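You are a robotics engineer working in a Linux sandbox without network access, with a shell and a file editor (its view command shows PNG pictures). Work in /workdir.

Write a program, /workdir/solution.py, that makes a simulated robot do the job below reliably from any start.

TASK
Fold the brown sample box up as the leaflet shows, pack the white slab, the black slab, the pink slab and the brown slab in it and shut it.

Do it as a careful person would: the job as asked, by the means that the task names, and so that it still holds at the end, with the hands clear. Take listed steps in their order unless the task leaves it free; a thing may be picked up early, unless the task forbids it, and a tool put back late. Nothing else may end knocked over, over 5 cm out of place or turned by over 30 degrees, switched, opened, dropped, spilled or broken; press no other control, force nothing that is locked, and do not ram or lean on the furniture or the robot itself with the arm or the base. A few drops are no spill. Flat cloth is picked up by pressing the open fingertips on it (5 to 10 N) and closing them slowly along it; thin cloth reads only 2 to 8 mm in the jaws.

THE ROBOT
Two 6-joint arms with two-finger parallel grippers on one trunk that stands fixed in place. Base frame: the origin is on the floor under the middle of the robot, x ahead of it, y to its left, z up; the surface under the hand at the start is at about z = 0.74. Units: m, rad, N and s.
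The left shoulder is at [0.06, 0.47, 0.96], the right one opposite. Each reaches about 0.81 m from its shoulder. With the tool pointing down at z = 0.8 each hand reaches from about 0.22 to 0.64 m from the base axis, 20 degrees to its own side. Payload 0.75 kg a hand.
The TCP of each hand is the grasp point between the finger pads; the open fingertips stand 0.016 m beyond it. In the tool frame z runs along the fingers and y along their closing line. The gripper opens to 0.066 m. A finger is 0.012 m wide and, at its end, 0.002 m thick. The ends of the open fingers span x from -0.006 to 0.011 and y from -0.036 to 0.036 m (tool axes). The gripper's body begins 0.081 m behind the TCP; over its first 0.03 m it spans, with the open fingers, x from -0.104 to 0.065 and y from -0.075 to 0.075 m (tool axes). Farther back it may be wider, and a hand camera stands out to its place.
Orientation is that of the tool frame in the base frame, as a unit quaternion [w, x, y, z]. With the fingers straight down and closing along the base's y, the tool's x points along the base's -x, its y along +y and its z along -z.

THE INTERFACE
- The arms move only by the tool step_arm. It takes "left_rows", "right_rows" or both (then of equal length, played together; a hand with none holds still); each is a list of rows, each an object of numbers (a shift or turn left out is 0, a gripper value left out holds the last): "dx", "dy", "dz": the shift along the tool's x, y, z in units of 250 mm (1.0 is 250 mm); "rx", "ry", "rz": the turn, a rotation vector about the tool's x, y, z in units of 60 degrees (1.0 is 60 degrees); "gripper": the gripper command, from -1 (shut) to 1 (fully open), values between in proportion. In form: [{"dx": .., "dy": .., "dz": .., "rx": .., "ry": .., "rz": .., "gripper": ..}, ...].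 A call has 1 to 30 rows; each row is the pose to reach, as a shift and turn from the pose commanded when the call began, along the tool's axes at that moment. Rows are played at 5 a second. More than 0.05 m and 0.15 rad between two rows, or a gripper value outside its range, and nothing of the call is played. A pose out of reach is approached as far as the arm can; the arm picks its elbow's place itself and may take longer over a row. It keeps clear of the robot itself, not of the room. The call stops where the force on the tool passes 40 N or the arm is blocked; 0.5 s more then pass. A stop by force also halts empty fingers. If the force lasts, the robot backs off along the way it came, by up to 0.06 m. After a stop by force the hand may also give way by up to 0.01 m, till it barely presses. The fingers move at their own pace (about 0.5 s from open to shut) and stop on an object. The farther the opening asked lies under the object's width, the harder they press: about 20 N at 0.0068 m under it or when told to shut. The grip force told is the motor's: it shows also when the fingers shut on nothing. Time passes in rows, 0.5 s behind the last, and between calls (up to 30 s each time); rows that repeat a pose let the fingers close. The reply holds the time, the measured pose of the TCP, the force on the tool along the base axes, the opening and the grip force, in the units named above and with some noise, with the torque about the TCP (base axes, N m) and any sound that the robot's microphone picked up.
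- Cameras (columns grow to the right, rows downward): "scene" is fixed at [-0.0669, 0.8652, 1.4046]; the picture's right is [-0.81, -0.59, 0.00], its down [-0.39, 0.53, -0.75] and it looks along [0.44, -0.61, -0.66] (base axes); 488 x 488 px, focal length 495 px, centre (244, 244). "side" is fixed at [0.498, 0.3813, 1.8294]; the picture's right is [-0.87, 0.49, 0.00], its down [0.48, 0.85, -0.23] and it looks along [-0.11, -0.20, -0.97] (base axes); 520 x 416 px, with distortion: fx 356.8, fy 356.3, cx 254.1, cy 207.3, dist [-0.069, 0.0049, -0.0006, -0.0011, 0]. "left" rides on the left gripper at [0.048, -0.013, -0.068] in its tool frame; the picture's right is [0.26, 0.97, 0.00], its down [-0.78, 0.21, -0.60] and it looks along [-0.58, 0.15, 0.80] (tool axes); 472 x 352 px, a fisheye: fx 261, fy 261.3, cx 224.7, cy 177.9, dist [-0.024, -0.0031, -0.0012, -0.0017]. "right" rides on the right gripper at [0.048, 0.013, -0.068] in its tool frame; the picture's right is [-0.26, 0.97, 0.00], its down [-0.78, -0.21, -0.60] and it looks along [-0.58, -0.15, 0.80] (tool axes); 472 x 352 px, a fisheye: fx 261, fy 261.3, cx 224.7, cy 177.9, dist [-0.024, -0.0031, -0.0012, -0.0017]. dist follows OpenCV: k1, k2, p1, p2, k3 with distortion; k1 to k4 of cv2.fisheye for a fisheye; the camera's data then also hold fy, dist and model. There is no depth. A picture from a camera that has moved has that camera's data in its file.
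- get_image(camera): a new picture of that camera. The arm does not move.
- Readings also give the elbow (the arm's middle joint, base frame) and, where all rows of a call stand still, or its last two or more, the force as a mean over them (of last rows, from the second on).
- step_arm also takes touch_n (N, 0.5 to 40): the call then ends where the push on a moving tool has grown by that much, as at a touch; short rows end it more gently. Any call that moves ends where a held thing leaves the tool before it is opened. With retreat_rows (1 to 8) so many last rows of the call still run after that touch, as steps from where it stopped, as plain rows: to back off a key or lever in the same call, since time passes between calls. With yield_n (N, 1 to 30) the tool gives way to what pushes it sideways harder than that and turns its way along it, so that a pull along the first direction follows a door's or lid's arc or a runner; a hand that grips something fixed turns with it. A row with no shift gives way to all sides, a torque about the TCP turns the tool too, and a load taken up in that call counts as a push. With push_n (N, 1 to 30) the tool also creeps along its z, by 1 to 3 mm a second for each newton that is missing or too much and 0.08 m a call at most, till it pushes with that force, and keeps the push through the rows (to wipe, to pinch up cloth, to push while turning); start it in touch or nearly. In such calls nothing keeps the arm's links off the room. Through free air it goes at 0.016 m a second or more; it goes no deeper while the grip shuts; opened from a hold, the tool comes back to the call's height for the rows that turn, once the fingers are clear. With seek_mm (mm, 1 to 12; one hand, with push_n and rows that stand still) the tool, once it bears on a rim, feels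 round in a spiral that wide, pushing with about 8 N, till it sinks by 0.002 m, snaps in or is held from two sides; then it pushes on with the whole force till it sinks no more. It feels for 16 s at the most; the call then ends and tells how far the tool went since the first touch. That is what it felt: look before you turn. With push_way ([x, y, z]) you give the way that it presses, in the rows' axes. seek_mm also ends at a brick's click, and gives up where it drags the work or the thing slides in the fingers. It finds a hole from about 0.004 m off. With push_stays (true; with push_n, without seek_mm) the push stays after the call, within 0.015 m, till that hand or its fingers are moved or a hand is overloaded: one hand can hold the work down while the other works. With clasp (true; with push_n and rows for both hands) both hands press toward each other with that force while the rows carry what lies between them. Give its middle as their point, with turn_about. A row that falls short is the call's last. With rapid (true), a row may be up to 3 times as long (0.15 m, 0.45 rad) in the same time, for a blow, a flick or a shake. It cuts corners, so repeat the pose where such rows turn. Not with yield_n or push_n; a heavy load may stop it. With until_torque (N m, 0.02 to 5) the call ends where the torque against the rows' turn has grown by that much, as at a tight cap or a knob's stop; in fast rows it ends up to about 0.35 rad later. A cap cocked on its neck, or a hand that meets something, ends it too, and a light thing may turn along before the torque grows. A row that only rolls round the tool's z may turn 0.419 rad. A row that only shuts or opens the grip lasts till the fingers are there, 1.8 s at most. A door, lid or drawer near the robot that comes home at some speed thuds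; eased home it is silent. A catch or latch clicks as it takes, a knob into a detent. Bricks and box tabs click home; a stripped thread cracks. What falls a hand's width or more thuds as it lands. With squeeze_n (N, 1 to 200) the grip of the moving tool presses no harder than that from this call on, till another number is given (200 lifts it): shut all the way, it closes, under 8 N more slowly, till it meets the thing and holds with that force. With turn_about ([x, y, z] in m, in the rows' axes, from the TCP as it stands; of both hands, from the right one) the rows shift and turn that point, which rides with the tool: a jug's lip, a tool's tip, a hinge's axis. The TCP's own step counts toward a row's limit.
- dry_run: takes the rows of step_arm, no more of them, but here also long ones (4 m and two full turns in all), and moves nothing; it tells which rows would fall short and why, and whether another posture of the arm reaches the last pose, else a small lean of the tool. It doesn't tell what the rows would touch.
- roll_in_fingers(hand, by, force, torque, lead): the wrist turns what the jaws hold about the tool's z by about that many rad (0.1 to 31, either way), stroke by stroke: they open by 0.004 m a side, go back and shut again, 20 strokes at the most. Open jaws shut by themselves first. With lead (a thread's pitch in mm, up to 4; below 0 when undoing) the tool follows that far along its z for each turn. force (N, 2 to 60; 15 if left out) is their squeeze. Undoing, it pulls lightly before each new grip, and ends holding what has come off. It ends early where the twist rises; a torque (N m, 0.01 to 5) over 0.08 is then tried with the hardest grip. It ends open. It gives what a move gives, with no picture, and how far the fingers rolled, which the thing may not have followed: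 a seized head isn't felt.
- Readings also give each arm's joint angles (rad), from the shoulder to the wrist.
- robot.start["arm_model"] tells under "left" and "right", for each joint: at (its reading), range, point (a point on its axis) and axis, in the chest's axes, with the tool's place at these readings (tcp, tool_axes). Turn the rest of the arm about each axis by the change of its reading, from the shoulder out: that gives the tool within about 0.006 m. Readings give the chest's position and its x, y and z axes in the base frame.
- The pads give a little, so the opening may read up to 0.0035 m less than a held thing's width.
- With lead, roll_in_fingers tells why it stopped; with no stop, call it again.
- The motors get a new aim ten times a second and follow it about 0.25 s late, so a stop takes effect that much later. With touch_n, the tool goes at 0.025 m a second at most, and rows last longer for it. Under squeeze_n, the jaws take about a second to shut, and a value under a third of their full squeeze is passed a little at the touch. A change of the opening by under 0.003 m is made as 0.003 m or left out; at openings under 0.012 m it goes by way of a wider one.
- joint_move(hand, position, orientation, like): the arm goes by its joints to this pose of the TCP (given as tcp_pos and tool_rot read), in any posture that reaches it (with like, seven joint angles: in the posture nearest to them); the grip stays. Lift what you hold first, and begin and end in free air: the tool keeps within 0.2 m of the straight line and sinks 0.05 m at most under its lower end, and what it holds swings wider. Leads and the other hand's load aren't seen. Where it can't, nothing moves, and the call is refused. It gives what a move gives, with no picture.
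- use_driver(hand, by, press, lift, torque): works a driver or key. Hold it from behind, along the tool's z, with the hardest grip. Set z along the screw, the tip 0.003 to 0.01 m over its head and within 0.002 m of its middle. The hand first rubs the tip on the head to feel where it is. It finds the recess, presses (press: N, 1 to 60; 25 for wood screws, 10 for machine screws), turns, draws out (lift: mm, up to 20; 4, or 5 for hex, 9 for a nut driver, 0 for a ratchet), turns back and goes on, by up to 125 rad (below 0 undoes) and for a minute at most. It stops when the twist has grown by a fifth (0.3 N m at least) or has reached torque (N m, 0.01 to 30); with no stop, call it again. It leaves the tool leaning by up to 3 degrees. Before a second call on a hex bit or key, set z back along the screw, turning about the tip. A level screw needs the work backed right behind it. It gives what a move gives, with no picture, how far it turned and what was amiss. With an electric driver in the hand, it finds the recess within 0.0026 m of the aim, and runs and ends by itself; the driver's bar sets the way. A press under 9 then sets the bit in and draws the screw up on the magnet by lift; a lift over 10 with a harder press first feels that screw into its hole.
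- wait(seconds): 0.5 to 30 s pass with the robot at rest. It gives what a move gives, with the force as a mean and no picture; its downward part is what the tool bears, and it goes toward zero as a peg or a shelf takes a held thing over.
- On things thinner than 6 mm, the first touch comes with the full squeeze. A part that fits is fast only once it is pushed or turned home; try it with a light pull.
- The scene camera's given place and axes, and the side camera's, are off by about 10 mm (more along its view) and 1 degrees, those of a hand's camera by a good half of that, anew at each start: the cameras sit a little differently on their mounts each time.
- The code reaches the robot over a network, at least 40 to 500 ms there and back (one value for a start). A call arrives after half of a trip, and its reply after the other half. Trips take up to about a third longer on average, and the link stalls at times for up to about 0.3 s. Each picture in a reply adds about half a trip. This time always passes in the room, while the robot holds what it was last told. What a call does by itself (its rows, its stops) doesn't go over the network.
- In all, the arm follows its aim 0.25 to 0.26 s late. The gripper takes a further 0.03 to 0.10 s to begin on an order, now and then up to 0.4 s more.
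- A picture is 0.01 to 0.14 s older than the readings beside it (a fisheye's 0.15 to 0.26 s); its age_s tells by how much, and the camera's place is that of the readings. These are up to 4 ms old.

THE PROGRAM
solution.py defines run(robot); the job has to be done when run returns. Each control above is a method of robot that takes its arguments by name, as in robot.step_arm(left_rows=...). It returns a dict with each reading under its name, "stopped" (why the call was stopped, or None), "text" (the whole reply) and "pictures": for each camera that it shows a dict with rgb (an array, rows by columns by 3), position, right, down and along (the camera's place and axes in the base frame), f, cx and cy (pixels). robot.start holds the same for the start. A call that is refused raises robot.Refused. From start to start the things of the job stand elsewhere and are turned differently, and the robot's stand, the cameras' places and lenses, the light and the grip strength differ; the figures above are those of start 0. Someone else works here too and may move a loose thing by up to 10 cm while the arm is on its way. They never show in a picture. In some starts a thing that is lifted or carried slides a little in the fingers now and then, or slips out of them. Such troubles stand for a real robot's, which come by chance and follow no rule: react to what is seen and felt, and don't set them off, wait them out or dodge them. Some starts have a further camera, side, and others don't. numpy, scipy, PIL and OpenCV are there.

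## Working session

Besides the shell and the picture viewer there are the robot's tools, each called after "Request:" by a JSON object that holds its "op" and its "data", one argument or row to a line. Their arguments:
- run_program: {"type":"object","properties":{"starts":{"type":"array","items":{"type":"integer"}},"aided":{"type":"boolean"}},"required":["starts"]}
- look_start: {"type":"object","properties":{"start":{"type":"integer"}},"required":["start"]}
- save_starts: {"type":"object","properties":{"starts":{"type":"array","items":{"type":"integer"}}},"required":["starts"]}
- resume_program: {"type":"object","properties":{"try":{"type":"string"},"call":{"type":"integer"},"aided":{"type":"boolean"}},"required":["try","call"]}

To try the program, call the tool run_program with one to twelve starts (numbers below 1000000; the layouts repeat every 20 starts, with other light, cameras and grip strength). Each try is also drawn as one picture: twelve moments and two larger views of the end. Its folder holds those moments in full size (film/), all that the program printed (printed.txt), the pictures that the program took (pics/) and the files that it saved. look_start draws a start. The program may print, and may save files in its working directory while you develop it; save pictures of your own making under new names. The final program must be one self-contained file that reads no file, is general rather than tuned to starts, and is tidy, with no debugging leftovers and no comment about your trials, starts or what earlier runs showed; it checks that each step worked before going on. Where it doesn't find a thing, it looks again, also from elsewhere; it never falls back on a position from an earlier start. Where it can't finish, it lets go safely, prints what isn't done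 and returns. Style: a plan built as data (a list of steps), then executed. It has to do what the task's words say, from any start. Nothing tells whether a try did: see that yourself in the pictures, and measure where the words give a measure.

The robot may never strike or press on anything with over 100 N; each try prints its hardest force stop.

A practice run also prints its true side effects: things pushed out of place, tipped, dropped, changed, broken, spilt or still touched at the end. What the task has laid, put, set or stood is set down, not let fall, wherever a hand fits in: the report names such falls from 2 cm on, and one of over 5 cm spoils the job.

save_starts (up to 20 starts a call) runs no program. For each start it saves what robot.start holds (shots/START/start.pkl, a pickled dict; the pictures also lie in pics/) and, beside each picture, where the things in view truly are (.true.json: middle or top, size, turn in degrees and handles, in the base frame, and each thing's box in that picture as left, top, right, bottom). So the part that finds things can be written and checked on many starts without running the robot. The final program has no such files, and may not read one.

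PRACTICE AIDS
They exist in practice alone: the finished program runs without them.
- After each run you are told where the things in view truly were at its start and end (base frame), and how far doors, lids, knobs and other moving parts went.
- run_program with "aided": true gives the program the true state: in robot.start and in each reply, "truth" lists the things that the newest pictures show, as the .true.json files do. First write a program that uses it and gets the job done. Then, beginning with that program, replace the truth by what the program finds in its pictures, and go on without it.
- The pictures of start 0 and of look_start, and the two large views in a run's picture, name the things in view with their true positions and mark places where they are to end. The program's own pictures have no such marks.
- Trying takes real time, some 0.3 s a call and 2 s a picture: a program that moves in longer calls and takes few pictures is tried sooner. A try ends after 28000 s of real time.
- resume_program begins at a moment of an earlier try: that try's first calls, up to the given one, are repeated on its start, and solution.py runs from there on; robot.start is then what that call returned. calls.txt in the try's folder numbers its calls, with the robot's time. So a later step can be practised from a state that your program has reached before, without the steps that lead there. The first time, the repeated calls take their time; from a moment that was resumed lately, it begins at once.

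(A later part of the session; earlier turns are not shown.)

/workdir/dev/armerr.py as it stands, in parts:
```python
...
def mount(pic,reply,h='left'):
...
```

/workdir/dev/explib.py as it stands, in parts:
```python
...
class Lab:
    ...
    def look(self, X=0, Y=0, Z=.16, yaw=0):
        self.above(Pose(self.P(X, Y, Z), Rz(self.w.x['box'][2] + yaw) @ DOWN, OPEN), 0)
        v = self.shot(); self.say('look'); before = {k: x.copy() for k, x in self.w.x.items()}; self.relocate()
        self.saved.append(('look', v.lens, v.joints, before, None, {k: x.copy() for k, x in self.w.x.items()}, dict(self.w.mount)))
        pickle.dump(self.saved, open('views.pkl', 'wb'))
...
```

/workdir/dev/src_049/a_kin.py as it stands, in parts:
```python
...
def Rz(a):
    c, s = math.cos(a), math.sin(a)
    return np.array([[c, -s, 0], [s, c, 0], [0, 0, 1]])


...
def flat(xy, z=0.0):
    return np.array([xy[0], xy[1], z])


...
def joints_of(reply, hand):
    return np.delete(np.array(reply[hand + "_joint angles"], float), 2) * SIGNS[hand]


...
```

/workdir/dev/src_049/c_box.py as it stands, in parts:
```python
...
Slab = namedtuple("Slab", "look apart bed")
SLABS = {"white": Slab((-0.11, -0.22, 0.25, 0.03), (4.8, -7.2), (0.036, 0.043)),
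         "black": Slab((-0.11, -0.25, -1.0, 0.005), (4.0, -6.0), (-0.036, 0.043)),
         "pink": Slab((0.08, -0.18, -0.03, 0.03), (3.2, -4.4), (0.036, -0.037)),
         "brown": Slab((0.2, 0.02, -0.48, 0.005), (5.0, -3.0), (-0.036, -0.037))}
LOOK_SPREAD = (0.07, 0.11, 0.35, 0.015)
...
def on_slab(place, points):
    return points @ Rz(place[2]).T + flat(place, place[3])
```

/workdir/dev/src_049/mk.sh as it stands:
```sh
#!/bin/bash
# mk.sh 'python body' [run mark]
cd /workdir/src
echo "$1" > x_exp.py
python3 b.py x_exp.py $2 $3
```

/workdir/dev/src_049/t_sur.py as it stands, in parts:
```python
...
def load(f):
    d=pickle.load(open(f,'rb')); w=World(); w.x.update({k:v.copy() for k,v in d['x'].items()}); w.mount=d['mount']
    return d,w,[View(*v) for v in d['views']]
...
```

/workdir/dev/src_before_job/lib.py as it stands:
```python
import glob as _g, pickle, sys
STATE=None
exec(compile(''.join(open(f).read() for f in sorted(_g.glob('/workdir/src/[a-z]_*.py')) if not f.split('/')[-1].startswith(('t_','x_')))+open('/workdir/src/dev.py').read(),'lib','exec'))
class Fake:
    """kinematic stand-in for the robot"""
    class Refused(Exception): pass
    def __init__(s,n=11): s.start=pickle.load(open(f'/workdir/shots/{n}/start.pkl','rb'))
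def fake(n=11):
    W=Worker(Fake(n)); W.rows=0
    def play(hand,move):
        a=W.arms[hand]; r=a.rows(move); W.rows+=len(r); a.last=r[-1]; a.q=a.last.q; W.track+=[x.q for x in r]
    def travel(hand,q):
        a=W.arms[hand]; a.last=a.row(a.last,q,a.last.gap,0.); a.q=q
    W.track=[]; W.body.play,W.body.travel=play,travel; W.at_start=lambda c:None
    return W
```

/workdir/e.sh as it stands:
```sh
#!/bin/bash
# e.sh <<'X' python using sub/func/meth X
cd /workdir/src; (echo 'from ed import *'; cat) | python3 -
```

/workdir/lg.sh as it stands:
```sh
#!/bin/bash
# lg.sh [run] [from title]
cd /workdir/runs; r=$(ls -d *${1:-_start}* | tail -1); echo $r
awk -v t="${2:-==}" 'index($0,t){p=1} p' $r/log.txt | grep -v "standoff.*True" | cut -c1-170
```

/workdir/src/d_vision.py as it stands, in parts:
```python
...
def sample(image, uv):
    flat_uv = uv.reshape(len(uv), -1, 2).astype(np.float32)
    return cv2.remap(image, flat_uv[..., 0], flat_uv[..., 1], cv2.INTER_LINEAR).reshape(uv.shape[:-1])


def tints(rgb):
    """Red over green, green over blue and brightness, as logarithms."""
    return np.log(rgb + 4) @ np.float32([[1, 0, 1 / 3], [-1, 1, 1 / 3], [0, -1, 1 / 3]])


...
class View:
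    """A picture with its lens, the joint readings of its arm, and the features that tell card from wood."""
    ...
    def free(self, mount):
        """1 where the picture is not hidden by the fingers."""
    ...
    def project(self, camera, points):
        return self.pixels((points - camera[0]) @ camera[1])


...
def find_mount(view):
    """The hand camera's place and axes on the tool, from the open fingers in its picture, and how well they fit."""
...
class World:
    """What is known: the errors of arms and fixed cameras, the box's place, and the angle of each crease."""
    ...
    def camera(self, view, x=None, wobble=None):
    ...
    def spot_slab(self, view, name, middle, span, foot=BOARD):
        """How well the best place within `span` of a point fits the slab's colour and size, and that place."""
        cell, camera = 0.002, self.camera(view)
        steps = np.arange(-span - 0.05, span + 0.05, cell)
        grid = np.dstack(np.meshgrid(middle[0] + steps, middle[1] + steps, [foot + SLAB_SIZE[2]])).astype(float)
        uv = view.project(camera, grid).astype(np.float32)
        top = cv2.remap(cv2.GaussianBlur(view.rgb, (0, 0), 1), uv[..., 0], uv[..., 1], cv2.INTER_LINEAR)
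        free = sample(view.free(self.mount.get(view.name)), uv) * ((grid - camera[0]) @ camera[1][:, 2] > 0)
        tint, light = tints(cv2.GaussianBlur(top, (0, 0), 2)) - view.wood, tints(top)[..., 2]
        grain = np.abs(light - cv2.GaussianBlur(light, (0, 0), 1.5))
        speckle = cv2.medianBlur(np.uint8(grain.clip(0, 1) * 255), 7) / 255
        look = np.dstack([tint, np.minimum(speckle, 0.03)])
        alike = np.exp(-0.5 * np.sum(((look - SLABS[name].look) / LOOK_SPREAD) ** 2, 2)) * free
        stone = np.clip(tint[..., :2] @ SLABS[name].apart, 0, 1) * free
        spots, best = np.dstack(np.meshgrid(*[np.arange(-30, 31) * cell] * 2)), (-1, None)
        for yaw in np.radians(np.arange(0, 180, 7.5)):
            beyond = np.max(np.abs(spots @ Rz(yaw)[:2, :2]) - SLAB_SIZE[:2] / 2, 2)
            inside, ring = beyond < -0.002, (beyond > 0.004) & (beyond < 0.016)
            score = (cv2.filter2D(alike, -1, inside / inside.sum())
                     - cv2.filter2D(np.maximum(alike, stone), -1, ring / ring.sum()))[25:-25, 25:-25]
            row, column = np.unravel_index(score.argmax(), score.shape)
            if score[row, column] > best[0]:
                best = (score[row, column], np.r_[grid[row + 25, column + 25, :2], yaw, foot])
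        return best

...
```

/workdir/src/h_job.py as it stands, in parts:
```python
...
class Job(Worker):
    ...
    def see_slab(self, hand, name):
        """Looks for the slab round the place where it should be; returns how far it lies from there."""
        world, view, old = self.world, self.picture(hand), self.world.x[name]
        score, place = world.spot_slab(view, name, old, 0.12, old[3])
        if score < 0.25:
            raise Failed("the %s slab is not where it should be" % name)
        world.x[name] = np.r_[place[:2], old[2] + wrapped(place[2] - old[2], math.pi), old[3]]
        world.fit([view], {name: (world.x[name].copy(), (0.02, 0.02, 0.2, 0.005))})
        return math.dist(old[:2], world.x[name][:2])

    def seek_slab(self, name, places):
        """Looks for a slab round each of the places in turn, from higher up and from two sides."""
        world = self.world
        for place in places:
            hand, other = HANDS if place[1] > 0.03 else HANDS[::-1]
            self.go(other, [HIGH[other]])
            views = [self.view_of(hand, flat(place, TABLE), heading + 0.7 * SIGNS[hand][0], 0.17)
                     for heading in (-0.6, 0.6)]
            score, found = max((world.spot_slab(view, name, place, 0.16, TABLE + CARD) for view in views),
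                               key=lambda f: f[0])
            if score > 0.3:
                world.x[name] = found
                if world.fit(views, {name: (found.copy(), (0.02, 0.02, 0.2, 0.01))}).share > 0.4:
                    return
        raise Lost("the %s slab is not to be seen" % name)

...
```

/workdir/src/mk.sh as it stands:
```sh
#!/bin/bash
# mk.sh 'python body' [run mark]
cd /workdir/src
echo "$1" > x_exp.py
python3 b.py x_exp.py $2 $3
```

```bash
cd /workdir/src; cat t_see.py lib.py; ls ../runs/*063*; ../lg.sh 063 'pack the brown' | head -60
```

```text
from lib import *
d=pickle.load(open('/workdir/runs/063_start7/views_029.pkl','rb')); e=pickle.load(open('/workdir/runs/063_start7/views_030.pkl','rb'))
W=World(); W.x.update(d['x']); W.mount=d['mount']
np.set_printoptions(precision=2)
for v in [View(*v) for v in d['views']+e['views']]:
    print(v.wood,W.spot_slab(v,'brown',d['old'],.12,.743))
    for p in [(0,0,.02),(-.033,0,.02),(.033,0,.02),(0,-.043,.02),(0,.043,.02)]:
        u,w=v.project(W.camera(v),on_slab(W.x['brown'],np.array([p])))[0].astype(int); print('  ',p,tints(v.rgb[w-2:w+3,u-2:u+3].mean((0,1)))-v.wood)
import glob as _g, pickle, sys
STATE=None; OFFLINE=True
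exec(compile(''.join(open(f).read() for f in sorted(_g.glob('/workdir/src/[a-z]_*.py')) if not f.split('/')[-1].startswith(('t_','x_')))+open('/workdir/src/dev.py').read(),'lib','exec'))
class Fake:
    """kinematic stand-in for the robot"""
    class Refused(Exception): pass
    def __init__(s,n=11): s.start=pickle.load(open(f'/workdir/shots/{n}/start.pkl','rb'))
def fake(n=11):
    W=Job(Fake(n)); W.rows=0
    def play(hand,move):
        a=W.arms[hand]; r=a.rows(move); W.rows+=len(r); a.last=r[-1]; a.q=a.last.q; W.track+=[x.q for x in r]
    def travel(hand,q):
        a=W.arms[hand]; a.last=a.row(a.last,q,a.last.gap,0.); a.q=q
    W.track=[]; W.body.play,W.body.travel=play,travel; W.at_start=lambda c:None
    return W
calls.txt
film
film.png
joints.pkl
log.txt
mark_527.pkl
mark_557.pkl
mark_583.pkl
mark_603.pkl
mark_626.pkl
mark_647.pkl
mark_673.pkl
mark_694.pkl
mark_717.pkl
mark_738.pkl
mark_761.pkl
pics
printed.txt
solution.py
views_001.pkl
views_002.pkl
views_003.pkl
views_004.pkl
views_005.pkl
views_006.pkl
views_007.pkl
views_008.pkl
views_009.pkl
views_010.pkl
views_011.pkl
views_012.pkl
views_013.pkl
views_014.pkl
views_015.pkl
views_016.pkl
views_017.pkl
views_018.pkl
views_019.pkl
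views_020.pkl
views_021.pkl
views_022.pkl
views_023.pkl
views_024.pkl
views_025.pkl
views_026.pkl
views_027.pkl
views_028.pkl
views_029.pkl
views_030.pkl
063_start7
== pack the brown slab (mark 761, 417 s)
  survey#27 q0.87  d[1 1 0] W++7 | box 373,246 y0 
  see#28 left brown est [287.3  73.   -0.3 737.3] true [286.  75. 750.] y0 t0 | box 373,246 y0 
  see#29 left brown est [338.7 208.8  -0.1 743. ] true [336. 213. 753.] y0 t0 | box 373,246 y0 
  seek#30 brown est [338.7 208.8  -0.1 743. ] true [336. 213. 753.] y0 t0 | box 373,246 y0 
end | box 373,246 y0 
```

```bash
cd /workdir/src; cat t_slab.py; cat > t_see2.py <<'E'
from lib import *
import glob
np.set_printoptions(precision=3)
for f in sorted(glob.glob('/workdir/runs/063_start7/views_*.pkl')):
    d=pickle.load(open(f,'rb'))
    if d['tag'] not in('see','seek'): continue
    W=World(); W.x.update(d['x']); W.mount=d['mount']; n=d['name']; old=d.get('old',W.x[n])
    for v in [View(*v) for v in d['views']]:
        s,p=W.spot_slab(v,n,old,.12,old[3]); t=d['truth'][n+' slab']['centre']
        print(f[-7:-4],d['tag'],n,'%.2f'%s,((p[:2]-t[:2])*1000).round(), ' others',['%s %.2f'%(m,W.spot_slab(v,m,old,.02,old[3])[0]) for m in SLABS if m!=n])
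E
python3 t_see2.py
```

```text
from lib import *
import json,glob,time
tiles=[]
for n in range(20):
    s=pickle.load(open(f'../shots/{n}/start.pkl','rb'))
    T={t['name'].split()[0]:t for t in json.load(open(glob.glob(f'../shots/{n}/pics/*right.true.json')[0]))['things'] if 'slab' in t['name']}
    if not T: continue
    w=World(); v=View('right',s['pictures']['right'],joints_of(s,'right'),s['right_finger_gap']); m=find_mount(v); w.mount['right']=m[:2]
    t0=time.process_time(); R={k:w.spot_slab(v,k,(.47,-.15),.22) for k in SLABS}; ok=[k for k in R if R[k][0]>.4]
    for k in ok: w.x[k]=R[k][1]
    q=w.fit([v],{'right':(0,ARM_SPREAD),**{k:(w.x[k].copy(),(.03,.03,.3,.001)) for k in ok}},(12,8,5,3,2))
    print(n,'m%.2f q%.2f %.1fs'%(m[2],q,time.process_time()-t0),' '.join('%s %.2f %s'%(k[:3],R[k][0],np.round([*(w.x[k][:2]-T[k]['centre'][:2])*1000,wrapped(np.degrees(w.x[k][2])-T[k]['yaw'],180)]).astype(int) if k in ok and k in T else '') for k in R))
    im=np.ascontiguousarray(cv2.resize(v.lens['rgb'][...,::-1]*(.6+.4*v.free(w.mount['right']))[...,None],None,fx=2,fy=2).astype(np.uint8))
    for k in ok:
        e=w.match(v,k,2)
        for uv,wt in zip(e.uv[e.clear],e.weight[e.clear]): cv2.circle(im,tuple(int(a) for a in (uv+.25)*2),1,(0,255,255) if wt>.2 else (0,0,255),-1)
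    tiles.append(im[:420,250:720])
cv2.imwrite('../pics/tmp.png',np.vstack([np.hstack(tiles[i*3:i*3+3]) for i in range(2)]))
007 see white 0.82 [4. 3.]  others ['black -0.07', 'pink -0.01', 'brown -0.00']
008 see white 0.86 [0. 3.]  others ['black -0.08', 'pink -0.07', 'brown -0.03']
010 see white 0.85 [1. 2.]  others ['black -0.03', 'pink -0.03', 'brown -0.03']
011 see white 0.86 [ 1. -1.]  others ['black -0.03', 'pink -0.03', 'brown -0.06']
013 see black 0.33 [3. 2.]  others ['white -0.05', 'pink -0.01', 'brown 0.00']
014 see black 0.43 [-2.  2.]  others ['white -0.06', 'pink -0.07', 'brown -0.03']
016 see black 0.40 [0. 1.]  others ['white -0.03', 'pink -0.03', 'brown -0.02']
017 see black 0.36 [-0.  1.]  others ['white -0.06', 'pink -0.05', 'brown -0.07']
019 see pink 0.80 [2. 0.]  others ['white -0.05', 'black -0.07', 'brown 0.01']
020 see pink 0.77 [0. 1.]  others ['white -0.06', 'black -0.08', 'brown -0.08']
022 see pink 0.77 [1. 0.]  others ['white 0.00', 'black -0.02', 'brown -0.03']
023 see pink 0.76 [2. 0.]  others ['white -0.14', 'black -0.14', 'brown -0.19']
025 see brown 0.49 [2. 0.]  others ['white -0.04', 'black -0.02', 'pink -0.01']
026 see brown 0.66 [-1.  0.]  others ['white -0.06', 'black -0.05', 'pink -0.05']
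028 see brown 0.50 [2. 1.]  others ['white -0.04', 'black -0.03', 'pink -0.02']
029 see brown 0.21 [-1.  2.]  others ['white -0.04', 'black -0.03', 'pink -0.05']
030 seek brown 0.25 [-1.  4.]  others ['white -0.08', 'black -0.06', 'pink -0.08']
030 seek brown 0.19 [-3.  2.]  others ['white -0.15', 'black -0.13', 'pink -0.12']
```

```bash
cd /workdir/src; cat > t_see3.py <<'E'
from lib import *
import glob
np.set_printoptions(precision=3)
fs=sorted(glob.glob('/workdir/runs/0[56]*/views_*.pkl'))
import random; random.seed(1); random.shuffle(fs); k=0
for f in fs:
    d=pickle.load(open(f,'rb'))
    if d['tag']!='survey' or '063' in f: continue
    W=World(); W.x.update(d['x']); W.mount=d['mount']
    v=View(*d['views'][k%3]); k+=1
    print(f[14:26],d['title'][:22].ljust(22),' '.join('%s %.2f'%(m,W.spot_slab(v,m,W.x['box'],.16,.743)[0]) for m in SLABS))
    if k>24: break
E
time python3 t_see3.py; sed -i 's/m%.2f q%.2f %.1fs.%(m\[2\],q,/m%.2f q%.2f %.1fs'"'"'%(m[2],q.share,/' t_slab.py; python3 t_slab.py
```

```text
050_start4/v lift the near side     white 0.03 black 0.00 pink 0.05 brown 0.01
051_start7/v lift the near side     white 0.02 black 0.00 pink 0.04 brown 0.01
050_start7/v fold the far back ear  white 0.02 black 0.00 pink 0.04 brown 0.02
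062_start7/v fold the near wing in  white 0.00 black 0.00 pink 0.01 brown 0.02
056_start4/v start                  white 0.02 black 0.00 pink 0.05 brown 0.00
051_start4/v fold the near front ea white 0.00 black 0.00 pink 0.04 brown 0.02
057_start4/v lift the front wall    white 0.02 black 0.00 pink 0.05 brown 0.06
051_start4/v lift the front wall    white 0.01 black 0.00 pink 0.06 brown 0.02
051_start0/v fold the near front ea white 0.00 black 0.00 pink 0.04 brown 0.01
053_start4/v start                  white 0.01 black 0.00 pink 0.04 brown 0.01
050_start2/v raise the front wall   white 0.02 black 0.00 pink 0.04 brown 0.04
050_start11/ fold the near front ea white 0.00 black 0.00 pink 0.04 brown 0.02
051_start0/v fold the near back ear white 0.01 black 0.00 pink 0.03 brown 0.02
051_start4/v lift the near side     white 0.07 black 0.00 pink 0.04 brown 0.01
050_start2/v fold the inner wall do white 0.01 black 0.00 pink 0.04 brown 0.04
051_start4/v bend the far side up   white 0.01 black 0.03 pink 0.02 brown 0.01
062_start7/v raise the near wing    white 0.02 black 0.01 pink 0.03 brown 0.02
056_start4/v start                  white 0.01 black 0.00 pink 0.05 brown 0.01
050_start7/v raise the front wall   white 0.01 black 0.01 pink 0.03 brown 0.03
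050_start4/v lift the far side      white 0.01 black 0.23 pink 0.05 brown 0.01
050_start2/v lift the far side      white 0.01 black 0.00 pink 0.05 brown 0.00
055_start0/v start                  white 0.08 black 0.00 pink 0.06 brown 0.01
055_start4/v start                  white 0.02 black 0.00 pink 0.04 brown 0.00
051_start0/v lift the near side     white 0.13 black 0.00 pink 0.04 brown 0.01
056_start0/v start                  white 0.01 black 0.00 pink 0.04 brown 0.01
0 m0.66 q1.00 0.7s whi 0.10  bla 0.68 [-10  -3   7] pin 0.68 [-2  9  6] bro 0.64 [ 2 -2  7]
1 m0.77 q1.00 0.6s whi 0.14  bla 0.73 [3 3 1] pin 0.02  bro 0.57 [1 7 0]
2 m0.73 q1.00 0.7s whi 0.72 [-2 -2  0] bla 0.67 [ 1 -7  0] pin 0.55 [ 2 -2  1] bro 0.39 
3 m0.89 q0.00 0.7s whi 0.00  bla 0.00  pin 0.00  bro 0.02 
4 m0.48 q1.00 0.7s whi 0.80 [-3  9 -2] bla 0.53 [-2 13 -2] pin 0.79 [-7  8 -3] bro 0.35 
5 m0.89 q1.00 0.7s whi 0.74 [15 16  1] bla 0.57 [25 20  2] pin 0.82 [12 15  2] bro 0.66 [13 18  2]
6 m0.74 q1.00 0.7s whi 0.82 [7 5 4] bla 0.74 [10 14  5] pin 0.42 [-1  6  7] bro 0.57 [-1 16  6]
7 m0.58 q1.00 0.7s whi 0.80 [-7 -5  2] bla 0.47 [-5 -3  1] pin 0.80 [-5 -8  2] bro 0.59 [-7 -7  2]
8 m0.78 q0.97 0.7s whi 0.75 [ -8 -11  -2] bla 0.57 [ -2 -10  -1] pin 0.80 [-9 -9 -2] bro 0.62 [-6 -8 -1]
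9 m0.50 q1.00 0.7s whi 0.57 [ 7  7 -2] bla 0.37  pin 0.75 [ 2  9 -2] bro 0.61 [ 3 11 -1]
10 m0.68 q1.00 0.7s whi 0.77 [ 8  5 -1] bla 0.59 [8 8 0] pin 0.80 [6 3 0] bro 0.53 [4 6 0]
11 m0.88 q0.91 0.7s whi 0.67 [10 -5 89] bla 0.60 [ 31 -14   6] pin 0.81 [ 8 -9  4] bro 0.13 
12 m0.68 q1.00 0.7s whi 0.72 [ 2 16  3] bla 0.68 [ 9 11  5] pin 0.65 [10 24  4] bro 0.46 [14 18  4]
13 m0.88 q1.00 0.7s whi 0.77 [ 17 -12  -4] bla 0.67 [ 32 -18  -3] pin 0.81 [20 -6 -4] bro 0.70 [ 27 -10  -3]
14 m0.60 q1.00 0.7s whi 0.68 [ 0 -6  4] bla 0.68 [ 7 -7  5] pin 0.05  bro 0.48 [12  0  5]
15 m0.54 q1.00 0.7s whi 0.77 [ 15 -14   1] bla 0.61 [ 24 -15   2] pin 0.76 [ 12 -13   1] bro 0.13 
16 m0.60 q1.00 0.7s whi 0.83 [22 -3 -1] bla 0.66 [30 -2  0] pin 0.80 [20  2 -1] bro 0.48 [25  2  0]
17 m0.86 q0.99 0.7s whi 0.72 [ 7  8 -1] bla 0.60 [20 11  0] pin 0.82 [ 2 12 -1] bro 0.66 [ 8 14 -1]
18 m0.70 q1.00 0.6s whi 0.80 [ 7 10  2] bla 0.62 [17  8  2] pin 0.03  bro 0.23 
19 m0.59 q1.00 0.7s whi 0.65 [ 5  9 -5] bla 0.35  pin 0.77 [-1 13 -5] bro 0.49 [ 3 18 -3]
real	0m11.526s
user	0m11.469s
sys	0m0.100s
```

```bash
cd /workdir; ./e.sh <<'E'
sub('d_vision.py',"stone = np.clip(tint[..., :2] @ SLABS[name].apart, 0, 1) * free","stone = np.clip(tint[..., :2] @ SLABS[name].apart, 0, 1) * free * (tint[..., 2] > SLABS[name].look[2] - 0.6)")
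E
cd src; python3 t_see2.py | cut -c1-40;  python3 t_slab.py | head -12; python3 - <<'E'
from lib import *
import glob
for f in ['013','016','017','025','029']:
    d=pickle.load(open('/workdir/runs/063_start7/views_%s.pkl'%f,'rb'))
    W=World(); W.x.update(d['x']); W.mount=d['mount']; n=d['name']; v=View(*d['views'][0]); np.set_printoptions(precision=3)
    g=np.array([(x,y,.02) for x in np.arange(-.018,.019,.002) for y in np.arange(-.028,.029,.002)])
    uv=v.project(W.camera(v),on_slab(W.x[n],g)); fr=sample(v.free(W.mount[v.name]),uv[None])[0]
    t=np.stack([sample(tints(v.rgb)[...,i].copy(),uv[None])[0] for i in range(3)],1)-v.wood
    print(f,v.name,n,'free %.2f'%fr.mean(),np.median(t[fr>.9],0),t[fr>.9].std(0),SLABS[n].look)
E
```

```text
007 see white 0.88 [4. 3.]  others ['bla
008 see white 0.88 [0. 3.]  others ['bla
010 see white 0.85 [3. 2.]  others ['bla
011 see white 0.86 [-1. -1.]  others ['b
013 see black 0.33 [3. 2.]  others ['whi
014 see black 0.43 [-2.  2.]  others ['w
016 see black 0.40 [0. 1.]  others ['whi
017 see black 0.36 [-0.  1.]  others ['w
019 see pink 0.81 [2. 0.]  others ['whit
020 see pink 0.77 [0. 1.]  others ['whit
022 see pink 0.78 [3. 0.]  others ['whit
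023 see pink 0.79 [-0.  0.]  others ['wh
025 see brown 0.49 [2. 0.]  others ['whi
026 see brown 0.66 [-1.  0.]  others ['w
028 see brown 0.50 [2. 1.]  others ['whi
029 see brown 0.33 [-1.  2.]  others ['w
030 seek brown 0.37 [-1. -0.]  others ['
030 seek brown 0.32 [-1. -0.]  others ['
0 m0.66 q1.00 0.7s whi 0.11  bla 0.68 [-10  -3   7] pin 0.69 [-2  9  6] bro 0.64 [ 2 -2  7]
1 m0.77 q1.00 0.7s whi 0.15  bla 0.73 [3 3 1] pin 0.05  bro 0.57 [1 7 0]
2 m0.73 q1.00 0.7s whi 0.79 [-2 -2  0] bla 0.67 [ 1 -7  0] pin 0.59 [ 2 -2  1] bro 0.39 
3 m0.89 q0.00 0.7s whi 0.00  bla 0.00  pin 0.00  bro 0.03 
4 m0.48 q1.00 0.7s whi 0.86 [-3  9 -2] bla 0.53 [-2 13 -2] pin 0.81 [-7  8 -3] bro 0.35 
5 m0.89 q1.00 0.7s whi 0.81 [16 16  1] bla 0.57 [25 19  2] pin 0.83 [12 14  2] bro 0.66 [13 18  2]
6 m0.74 q1.00 0.7s whi 0.86 [7 5 4] bla 0.74 [10 14  5] pin 0.43 [-1  6  7] bro 0.57 [-1 15  6]
7 m0.58 q1.00 0.7s whi 0.84 [-6 -5  2] bla 0.47 [-4 -3  1] pin 0.81 [-4 -9  2] bro 0.59 [-7 -7  2]
8 m0.78 q0.97 0.7s whi 0.81 [ -8 -11  -2] bla 0.57 [ -2 -10  -1] pin 0.82 [-8 -8 -1] bro 0.62 [-6 -8 -1]
9 m0.50 q1.00 0.7s whi 0.68 [ 7  7 -2] bla 0.37  pin 0.77 [ 2  9 -2] bro 0.61 [ 3 11 -1]
10 m0.68 q1.00 0.7s whi 0.81 [ 8  5 -1] bla 0.59 [8 8 0] pin 0.82 [6 3 0] bro 0.53 [4 6 0]
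11 m0.88 q0.87 0.7s whi 0.70 [21 -5 85] bla 0.60 [ 32 -16   6] pin 0.83 [  8 -11   5] bro 0.13 
013 right black free 1.00 [-0.129 -0.288 -1.288] [0.019 0.023 0.099] (-0.11, -0.25, -1.0, 0.005)
016 left black free 1.00 [-0.12  -0.28  -1.158] [0.013 0.022 0.117] (-0.11, -0.25, -1.0, 0.005)
017 left black free 1.00 [-0.144 -0.303 -0.852] [0.014 0.022 0.143] (-0.11, -0.25, -1.0, 0.005)
025 right brown free 1.00 [ 0.251  0.097 -0.664] [0.017 0.038 0.069] (0.2, 0.02, -0.48, 0.005)
029 left brown free 1.00 [ 0.235  0.112 -0.46 ] [0.012 0.029 0.133] (0.2, 0.02, -0.48, 0.005)
```

```bash
cd /workdir/src; cat > t_look.py <<'E'
from lib import *
import glob, json
np.set_printoptions(precision=3)
def look(W,v,place):
    cell=.002; steps=np.arange(-.06,.06,cell); cam=W.camera(v)
    grid=np.dstack(np.meshgrid(place[0]+steps,place[1]+steps,[place[3]+.02])).astype(float)
    uv=v.project(cam,grid).astype(np.float32)
    top=cv2.remap(cv2.GaussianBlur(v.rgb,(0,0),1),uv[...,0],uv[...,1],cv2.INTER_LINEAR)
    free=sample(v.free(W.mount.get(v.name)),uv)
    tint,light=tints(cv2.GaussianBlur(top,(0,0),2))-v.wood,tints(top)[...,2]
    grain=np.abs(light-cv2.GaussianBlur(light,(0,0),1.5)); sp=cv2.medianBlur(np.uint8(grain.clip(0,1)*255),7)/255
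    L=np.dstack([tint,np.minimum(sp,.03)]); loc=(grid-flat(place))@Rz(place[2])
    m=(np.abs(loc[...,0])<.021)&(np.abs(loc[...,1])<.031)&(free>.9)
    return (np.median(L[m],0),L[m].std(0)) if m.sum()>300 else None
R={k:[] for k in SLABS}
for f in sorted(glob.glob('/workdir/runs/06[3-9]*/views_*.pkl')+glob.glob('/workdir/runs/0[7-9]*/views_*.pkl')):
    d=pickle.load(open(f,'rb'))
    if d['tag'] not in('see','slabs'): continue
    W=World(); W.x.update(d['x']); W.mount=d['mount']
    for v in [View(*v) for v in d['views']]:
        for n in [d['name']] if 'name' in d else SLABS:
            r=look(W,v,W.x[n])
            if r: R[n].append(r)
for k in R:
    a=np.array([r[0] for r in R[k]]); print('close',k,len(a),a.mean(0),a.min(0),a.max(0),np.mean([r[1] for r in R[k]],0))
R={k:[] for k in SLABS}
for n in range(20):
    s=pickle.load(open(f'../shots/{n}/start.pkl','rb'))
    w=World(); v=View('right',s['pictures']['right'],joints_of(s,'right'),s['right_finger_gap']); m=find_mount(v); w.mount['right']=m[:2]
    for k in SLABS:
        sc,p=w.spot_slab(v,k,(.47,-.15),.22)
        if sc>.2:
            r=look(w,v,p)
            if r: R[k].append(r)
for k in R:
    a=np.array([r[0] for r in R[k]]); print('far',k,len(a),a.mean(0),a.min(0),a.max(0),np.mean([r[1] for r in R[k]],0))
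E
python3 t_look.py
```

```text
close white 10 [-0.111 -0.22   0.276  0.03 ] [-0.122 -0.229  0.152  0.027] [-0.103 -0.21   0.384  0.03 ] [0.004 0.004 0.084 0.002]
close black 9 [-0.129 -0.273 -0.992  0.012] [-0.145 -0.295 -1.266  0.004] [-0.117 -0.251 -0.657  0.02 ] [0.013 0.019 0.115 0.008]
close pink 10 [ 0.07  -0.182 -0.048  0.03 ] [ 0.064 -0.191 -0.124  0.03 ] [ 0.078 -0.173  0.064  0.03 ] [0.029 0.007 0.095 0.   ]
close brown 10 [ 0.231  0.073 -0.568  0.008] [ 0.217  0.027 -0.657  0.008] [ 0.246  0.105 -0.491  0.012] [0.022 0.032 0.066 0.006]
far white 17 [-0.108 -0.213  0.252  0.03 ] [-0.116 -0.228  0.148  0.027] [-0.102 -0.201  0.395  0.03 ] [0.006 0.004 0.092 0.004]
far black 19 [-0.12  -0.247 -1.006  0.008] [-0.135 -0.26  -1.221  0.004] [-0.108 -0.202 -0.892  0.016] [0.019 0.012 0.09  0.008]
far pink 16 [ 0.067 -0.181 -0.039  0.03 ] [ 0.055 -0.197 -0.167  0.03 ] [ 0.079 -0.171  0.097  0.03 ] [0.029 0.006 0.102 0.001]
far brown 17 [ 0.211  0.037 -0.516  0.006] [ 0.135 -0.079 -0.682  0.004] [ 0.248  0.1   -0.298  0.008] [0.028 0.033 0.074 0.008]
```

```bash
cd /workdir; ./e.sh <<'E'
sub('c_box.py',"Slab((-0.11, -0.25, -1.0, 0.005)","Slab((-0.125, -0.26, -1.0, 0.012)")
sub('c_box.py',"Slab((0.2, 0.02, -0.48, 0.005)","Slab((0.22, 0.055, -0.53, 0.007)")
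sub('c_box.py',"Slab((0.08, -0.18, -0.03, 0.03)","Slab((0.07, -0.18, -0.04, 0.03)")
sub('h_job.py',"if score < 0.25:","if score < 0.2:")
sub('h_job.py',"if score > 0.3:","if score > 0.25:")
E
cd src; python3 t_see2.py | cut -c1-90 | sed -n '5,8p;13,20p';  python3 t_slab.py | cut -c1-120 | head -12; ./mk.sh "FROM='brown'; TRIES=2" 063_start7 761
```

```text
013 see black 0.50 [3. 2.]  others ['white 0.00', 'pink 0.00', 'brown 0.00']
014 see black 0.61 [0. 2.]  others ['white 0.00', 'pink 0.03', 'brown -0.03']
016 see black 0.52 [0. 1.]  others ['white -0.00', 'pink 0.02', 'brown -0.02']
017 see black 0.51 [-0.  1.]  others ['white -0.01', 'pink 0.00', 'brown -0.06']
025 see brown 0.68 [2. 2.]  others ['white 0.00', 'black -0.02', 'pink 0.00']
026 see brown 0.80 [-1.  0.]  others ['white -0.00', 'black -0.05', 'pink -0.05']
028 see brown 0.65 [2. 3.]  others ['white -0.00', 'black -0.03', 'pink -0.01']
029 see brown 0.47 [-1. -0.]  others ['white 0.00', 'black -0.03', 'pink -0.00']
030 seek brown 0.45 [-1. -0.]  others ['white -0.00', 'black -0.06', 'pink -0.00']
030 seek brown 0.40 [ 1. -0.]  others ['white -0.00', 'black -0.13', 'pink -0.02']
0 m0.66 q1.00 0.7s whi 0.11  bla 0.73 [-10  -3   7] pin 0.72 [-3  9  6] bro 0.50 [ 2 -2  7]
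1 m0.77 q1.00 0.7s whi 0.15  bla 0.75 [3 3 1] pin 0.06  bro 0.68 [1 7 0]
2 m0.73 q1.00 0.7s whi 0.79 [-2 -2  0] bla 0.70 [ 1 -7  0] pin 0.61 [ 2 -2  1] bro 0.22 
3 m0.89 q0.00 0.7s whi 0.00  bla 0.00  pin 0.00  bro 0.02 
4 m0.48 q1.00 0.8s whi 0.86 [-3  8 -1] bla 0.56 [-2 12 -2] pin 0.82 [-6  7 -3] bro 0.47 [-6 10 -2]
5 m0.89 q1.00 0.7s whi 0.81 [16 16  1] bla 0.58 [25 19  2] pin 0.85 [12 14  2] bro 0.64 [13 18  2]
6 m0.74 q1.00 0.8s whi 0.86 [7 5 4] bla 0.74 [10 14  5] pin 0.44 [-2  6  7] bro 0.71 [-2 16  6]
7 m0.58 q1.00 0.7s whi 0.84 [-6 -6  2] bla 0.54 [-4 -4  1] pin 0.83 [-4 -9  2] bro 0.72 [-7 -8  2]
8 m0.78 q0.97 0.8s whi 0.81 [ -8 -11  -2] bla 0.58 [ -2 -10  -1] pin 0.83 [-8 -8 -1] bro 0.68 [-6 -8 -1]
9 m0.50 q1.00 0.7s whi 0.68 [ 7  7 -2] bla 0.39  pin 0.77 [ 2  9 -2] bro 0.73 [ 3 11 -1]
10 m0.68 q1.00 0.8s whi 0.81 [ 7  5 -1] bla 0.69 [7 8 0] pin 0.83 [5 3 0] bro 0.67 [3 6 0]
11 m0.88 q0.87 0.7s whi 0.70 [21 -5 85] bla 0.65 [ 32 -16   6] pin 0.84 [  8 -11   5] bro 0.07 
063_start7 call 761
```

```bash
cd /workdir; ./e.sh <<'E'
sub('c_box.py',"Slab((0.22, 0.055, -0.53, 0.007)","Slab((0.21, 0.04, -0.52, 0.007)")
E
cd src; ./mk.sh "FROM='brown'; TRIES=2" 063_start7 761
```

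```text
063_start7 call 761
```

Request:
{"op": "resume_program", "data": {
  "try": "063_start7",
  "call": 761,
  "aided": true
}}

```text
start 7: the program ran to its end; ended at 1485 s after 57 calls; force stops 0; side effects: none; picture: runs/064_start7/film.png
truly, at the start (base frame, m): brown sample box middle [0.316, 0.169, 0.741], turned 10.0 degrees; white slab middle [0.497, -0.215, 0.759], turned 113.0 degrees; brown sample box inside top [0.315, 0.171, 0.743], turned 10.0 degrees; black slab middle [0.465, -0.132, 0.759], turned 108.0 degrees; pink slab middle [0.399, -0.253, 0.759], turned 110.0 degrees; brown slab middle [0.367, -0.17, 0.759], turned 115.0 degrees; brown sample box right side middle [0.431, 0.19, 0.741], turned to 0.0 degrees (shut 90.0, open 0.0); brown sample box right front ear middle [0.453, 0.069, 0.741], turned to -0.0 degrees (shut 90.0, open 0.0); brown sample box front wall middle [0.338, 0.049, 0.741], turned to -0.0 degrees (shut 90.0, open 0.0); brown sample box wall top middle [0.343, 0.02, 0.741], turned to -0.0 degrees (shut 90.0, open 0.0); brown sample box right back ear middle [0.409, 0.31, 0.741], turned to 0.0 degrees (shut 90.0, open 0.0); brown sample box back wall middle [0.294, 0.289, 0.741], turned to -0.0 degrees (shut 90.0, open 0.0); brown sample box inner wall middle [0.348, -0.008, 0.741], turned to 0.0 degrees (shut 90.0, open 0.0); brown sample box left side middle [0.201, 0.148, 0.741], turned to 0.0 degrees (shut 90.0, open 0.0); brown sample box left front ear middle [0.223, 0.027, 0.741], turned to -0.0 degrees (shut 90.0, open 0.0); brown sample box left back ear middle [0.179, 0.268, 0.741], turned to 0.0 degrees (shut 90.0, open 0.0)
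truly, at the end (base frame, m): brown sample box middle [0.373, 0.246, 0.741], turned 0.0 degrees; white slab middle [0.408, 0.291, 0.753], turned 1.0 degrees; brown sample box inside top [0.373, 0.248, 0.743], turned 0.0 degrees; black slab middle [0.337, 0.294, 0.753], turned -1.0 degrees; pink slab middle [0.409, 0.212, 0.753], turned 0.0 degrees; brown slab middle [0.336, 0.213, 0.753], turned 0.0 degrees; brown sample box right side middle [0.465, 0.247, 0.767], turned to 89.1 degrees (shut 90.0, open 0.0); brown sample box right back ear middle [0.437, 0.344, 0.767], turned to 81.1 degrees (shut 90.0, open 0.0); sample job board middle [0.432, -0.192, 0.744], turned 111.0 degrees; brown sample box wall top middle [0.374, 0.153, 0.793], turned to 90.0 degrees (shut 90.0, open 0.0); brown sample box right lid wing middle [0.459, 0.479, 0.799], turned to 92.1 degrees (shut 90.0, open 0.0); brown sample box inner wall middle [0.374, 0.157, 0.767], turned to 89.2 degrees (shut 90.0, open 0.0); brown sample box front wall middle [0.374, 0.149, 0.767], turned to 89.4 degrees (shut 90.0, open 0.0); brown sample box back wall middle [0.373, 0.368, 0.748], turned to 13.8 degrees (shut 90.0, open 0.0); brown sample box left back ear middle [0.309, 0.343, 0.767], turned to 82.4 degrees (shut 90.0, open 0.0); brown sample box left side middle [0.281, 0.246, 0.767], turned to 89.2 degrees (shut 90.0, open 0.0)
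truly, parts that move: brown sample box right side turns from 90 (shut) to 0 (open) degrees: 0 at the start, 0 to 89.2 on the way, 89.1 at the end; brown sample box right front ear turns from 90 (shut) to 0 (open) degrees: -0 at the start, -0 to 89.6 on the way, 89.6 at the end; brown sample box front wall turns from 90 (shut) to 0 (open) degrees: -0 at the start, -0 to 89.4 on the way, 89.4 at the end; brown sample box wall top turns from 90 (shut) to 0 (open) degrees: -0 at the start, -0 to 90 on the way, 90 at the end; brown sample box right back ear turns from 90 (shut) to 0 (open) degrees: 0 at the start, 0 to 81.6 on the way, 81.1 at the end; brown sample box back wall turns from 90 (shut) to 0 (open) degrees: -0 at the start, -0 to 23.9 on the way, 13.8 at the end; brown sample box inner wall turns from 90 (shut) to 0 (open) degrees: 0 at the start, 0 to 89.2 on the way, 89.2 at the end; brown sample box left side turns from 90 (shut) to 0 (open) degrees: 0 at the start, 0 to 89.4 on the way, 89.2 at the end
DONE 818 calls 105 s
```

```bash
cd /workdir; ./lg.sh 064
```

```text
064_start7
== pack the brown slab (mark 761, 0 s)
  survey#1 q0.88  d[1 1 0] W++8 | box 373,246 y0 S-=89 S+=89 FE-=90 FE+=90 BE-=82 BE+=81 F=89 R=90 I=89 B=20 L=3 FL=48 W-=90 W+=92 
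  see#2 left brown est [286.9  72.6  -0.5 737.7] true [286.  75. 750.] y0 t0 | box 373,246 y0 
  see#3 left brown est [336.9 212.8  -0.8 743.6] true [336. 213. 753.] y0 t0 | box 373,246 y0 
== shut the lid (mark 783, 34 s)
  survey#4 q0.92 B19 L5 FL46 d[1 0 0]  | box 373,246 y0 
  . e[-1  0  1] F[4 1 6] g65.9 | box 373,246 y0 B=14 
  . e[0 1 0] F[-11   6  -4] g65.9 | box 373,246 y0 
  . e[-1  0  1] F[-10  11   1] g65.9 | box 373,246 y0 
  . e[-1  0  0] F[10 -9 -2] g49.6 | box 373,246 y0 
  . e[-1 -1  1] F[-12  15   0] g43.5 | box 373,246 y0 
  . e[-1  0  1] F[-13  17   2] g34.4 | box 373,246 y0 
  . e[-1 -1  0] F[-13  20   3] g34.4 | box 373,246 y0 
  . e[1 0 0] F[ 13 -19  -6] g28.6 | box 373,246 y0 
  . e[0 0 1] F[ 12 -13  -4] g50.2 | box 373,246 y0 
  . e[ -4   5 -13] F[1 0 4] g50.2 | box 373,246 y0 
  . e[-1  1 -1] F[-2  2 -8] g50.2 | box 373,246 y0 
  . e[ 0 -1 -2] F[-1  2 -7] g64.0 | box 373,246 y0 
  survey#6 q0.86 B104 L92 d[0 0 0] B+90 L+90 FL+38 W++7 W-+5 | box 373,246 y0 
end | box 373,246 y0 
```

View /workdir/runs/064_start7/film.png

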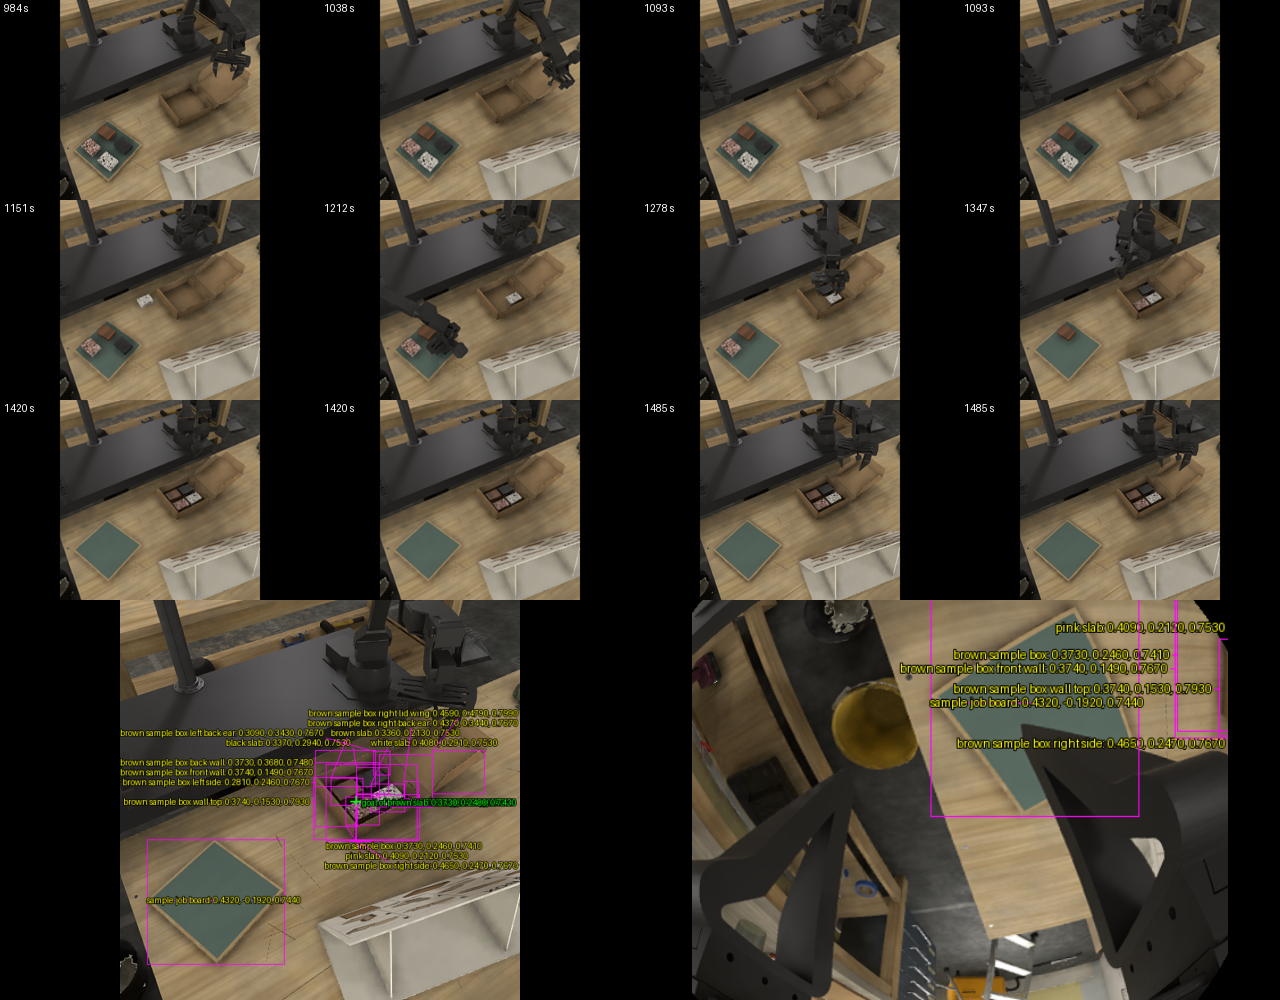

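```bash
cd /workdir; find . -name 'body_close.txt' | head -1 | xargs cat | head -30; grep -n "def shut_lid" -A32 runs/045*/solution.py | head -60; cat runs/045*/printed.txt | cut -c1-200 | head -30
```

```text
HEADINGS=(-135,-45,45,135); VERBOSE=()
def lidsay(W,tag='',hand='left'):
    W.picture('scene'); T=W.spy.truth; b=T['brown sample box']; l=T['brown sample box lid']; a=W.arms['left']
    Y=lambda p:(Rz(-math.radians(b['yaw']))@(np.array(p)-b['centre']))[1:]*1000
    h,c=Y(l['pivot']),Y(l['centre']); f=T['brown sample box lid flap']
    print('box %d,%d y%d B%.0f L%.0f tot%.0f FL%.0f W%.0f,%.0f'%(b['centre'][0]*1000,b['centre'][1]*1000,b['yaw'],math.degrees(math.atan2(h[1],h[0]-96.5)),l['now'],math.degrees(math.atan2(*(c-h)[::-1])),f['now'],T['brown sample box left lid wing']['now'],T['brown sample box right lid wing']['now']),
          'e%s F%s g%.0f'%(((a.pose_at(a.q, 0).p - a.aim.p) * 1000).round().astype(int), np.round(W.body.reply['left_wrist_force']).astype(int), a.gap * 1000),W.spy.heard); W.spy.heard=''
def closing(W):
    W.at_start=lambda c:None; W.verbose=True; W.say=partial(lidsay,W)
    W.fold([shut_lid],None); W.verbose=False
    for k in range(2):
        W.body.call("wait",seconds=15); W.picture('left'); W.say()
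1065:def shut_lid(box, s, place):
1066-    """The rear finger pushes the lid over, the front finger tucks the flap in, and the lid is pressed home."""
1067-    side, (back, lid, flap) = box.way(1, 0), (box.angles[name] for name in ("back", "lid", "flap"))
1068-
1069-    def pushing(back, lid, lean=0, gap=OPEN, press=0.0, behind=0.0):
1070-        corner = box.changed({"back": back, "lid": lid}).crease("flap")[0]
1071-        tip = corner + turn(side, max(90, back + lid)) @ box.way(0, -0.020, -CARD / 2 - behind)
1072-        return at(tip, turn(side, lean) @ tool(-EZ, s * box.way(0, 1)), gap, s, press)
1073-
1074-    def tucking(lid, flap, down):
1075-        span = turn(side, 88 + lid) @ (box.way(0, 0.020, CARD / 2) + turn(side, flap) @ box.way(0, down, -CARD / 2))
1076-        return pushing(88, lid, math.degrees(math.atan2(-span[2], span @ box.way(0, -1))), np.linalg.norm(span))
1077-
1078-    start, home = pushing(back, lid, behind=0.012), pushing(88, 92, 0, 0.05)
1079-    return [Move([before(start, 0.07), start], step=0.015),
1080-            Move([pushing(angle, lid) for angle in np.linspace(back, 88, 10)], step=0.015),
1081-            Move([pushing(88, angle) for angle in np.linspace(lid, 72, 12)], step=0.015),
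1082-            Move([tucking(72, flap - 10, 0.031)], step=0.005),
1083-            Move([tucking(72, flap, 0.031), tucking(72, 75, 0.031)], step=0.003, turn=0.04, in_step=True),
1084-            Move([tucking(73, 102, 0.031)], step=0.003, turn=0.04, in_step=True),
1085-            Move([tucking(78, 102, 0.028)], step=0.003, turn=0.04, in_step=True),
1086-            Move([tucking(82, 99, 0.021)], step=0.003, in_step=True),
1087-            Move([pushing(88, 84, 20, 0.04), pushing(88, 86, 0, 0.05)], step=0.004, in_step=True),
1088-            Move([home._replace(press=6), home._replace(press=10), home._replace(press=10)], step=0.004),
1089-            Move([home, raised(home, 0.02)], step=0.005),
1090-            Move([raised(home, 0.23)._replace(gap=OPEN)])], box.changed({"back": 86, "lid": 94, "flap": 86})
1091-
1092-
1093-def across_slab(place, s, lean, roll):
1094-    """The shut jaws across a slab's short side, leaning about its short and its long axis."""
1095-    short, long, _ = Rz(place[2]).T
1096-    R = turn(short, lean) @ turn(long, roll) @ tool(-EZ, s * short)
1097-    return at(flat(place, place[3] + 0.0105 + abs(roll) / 3000) + R[:, 2] * 0.005, R, 0.0)
box 391,221 y1 B27 L11 tot37 FL49 W91,92 e[0 1 0] F[2 1 6] g66 
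box 391,221 y1 B77 L26 tot103 FL49 W91,92 e[-1  1 -2] F[-11   8  -4] g66 
box 391,221 y1 B91 L70 tot160 FL49 W91,92 e[ 1  1 -2] F[-10  12   2] g66 
box 391,221 y1 B91 L70 tot160 FL49 W91,92 e[ 0  0 -2] F[-10  10   1] g49 
box 391,221 y1 B87 L76 tot162 FL72 W91,92 e[ 0 -1 -3] F[-13  16   1] g43 
box 391,221 y1 B86 L77 tot162 FL102 W91,92 e[-1 -1 -4] F[-13  20   3] g35 
box 391,221 y1 B86 L81 tot167 FL101 W91,92 e[-1 -1 -3] F[-8 11  3] g33 
box 391,222 y0 B87 L86 tot173 FL100 W91,92 e[-3  0 -9] F[ 15 -24  -6] g29 
box 391,214 y1 B87 L89 tot176 FL90 W91,92 e[-1  3 -7] F[ 12 -14  -5] g51 
box 391,214 y1 B88 L94 tot-178 FL85 W91,92 e[-2  3 -6] F[ 2 -3 19] g51 
box 391,214 y1 B88 L94 tot-178 FL85 W91,92 e[-1  2 -7] F[-1  2 -8] g51 
box 391,214 y1 B88 L94 tot-178 FL85 W91,92 e[ 1 -1 -9] F[-11  10  -8] g64 
box 391,214 y1 B88 L94 tot-178 FL85 W91,92 e[ 1 -1 -5] F[-4  3 -2] g64 
box 391,214 y1 B88 L94 tot-178 FL85 W91,92 e[ 1 -2 -5] F[-2  1  1] g64 
```

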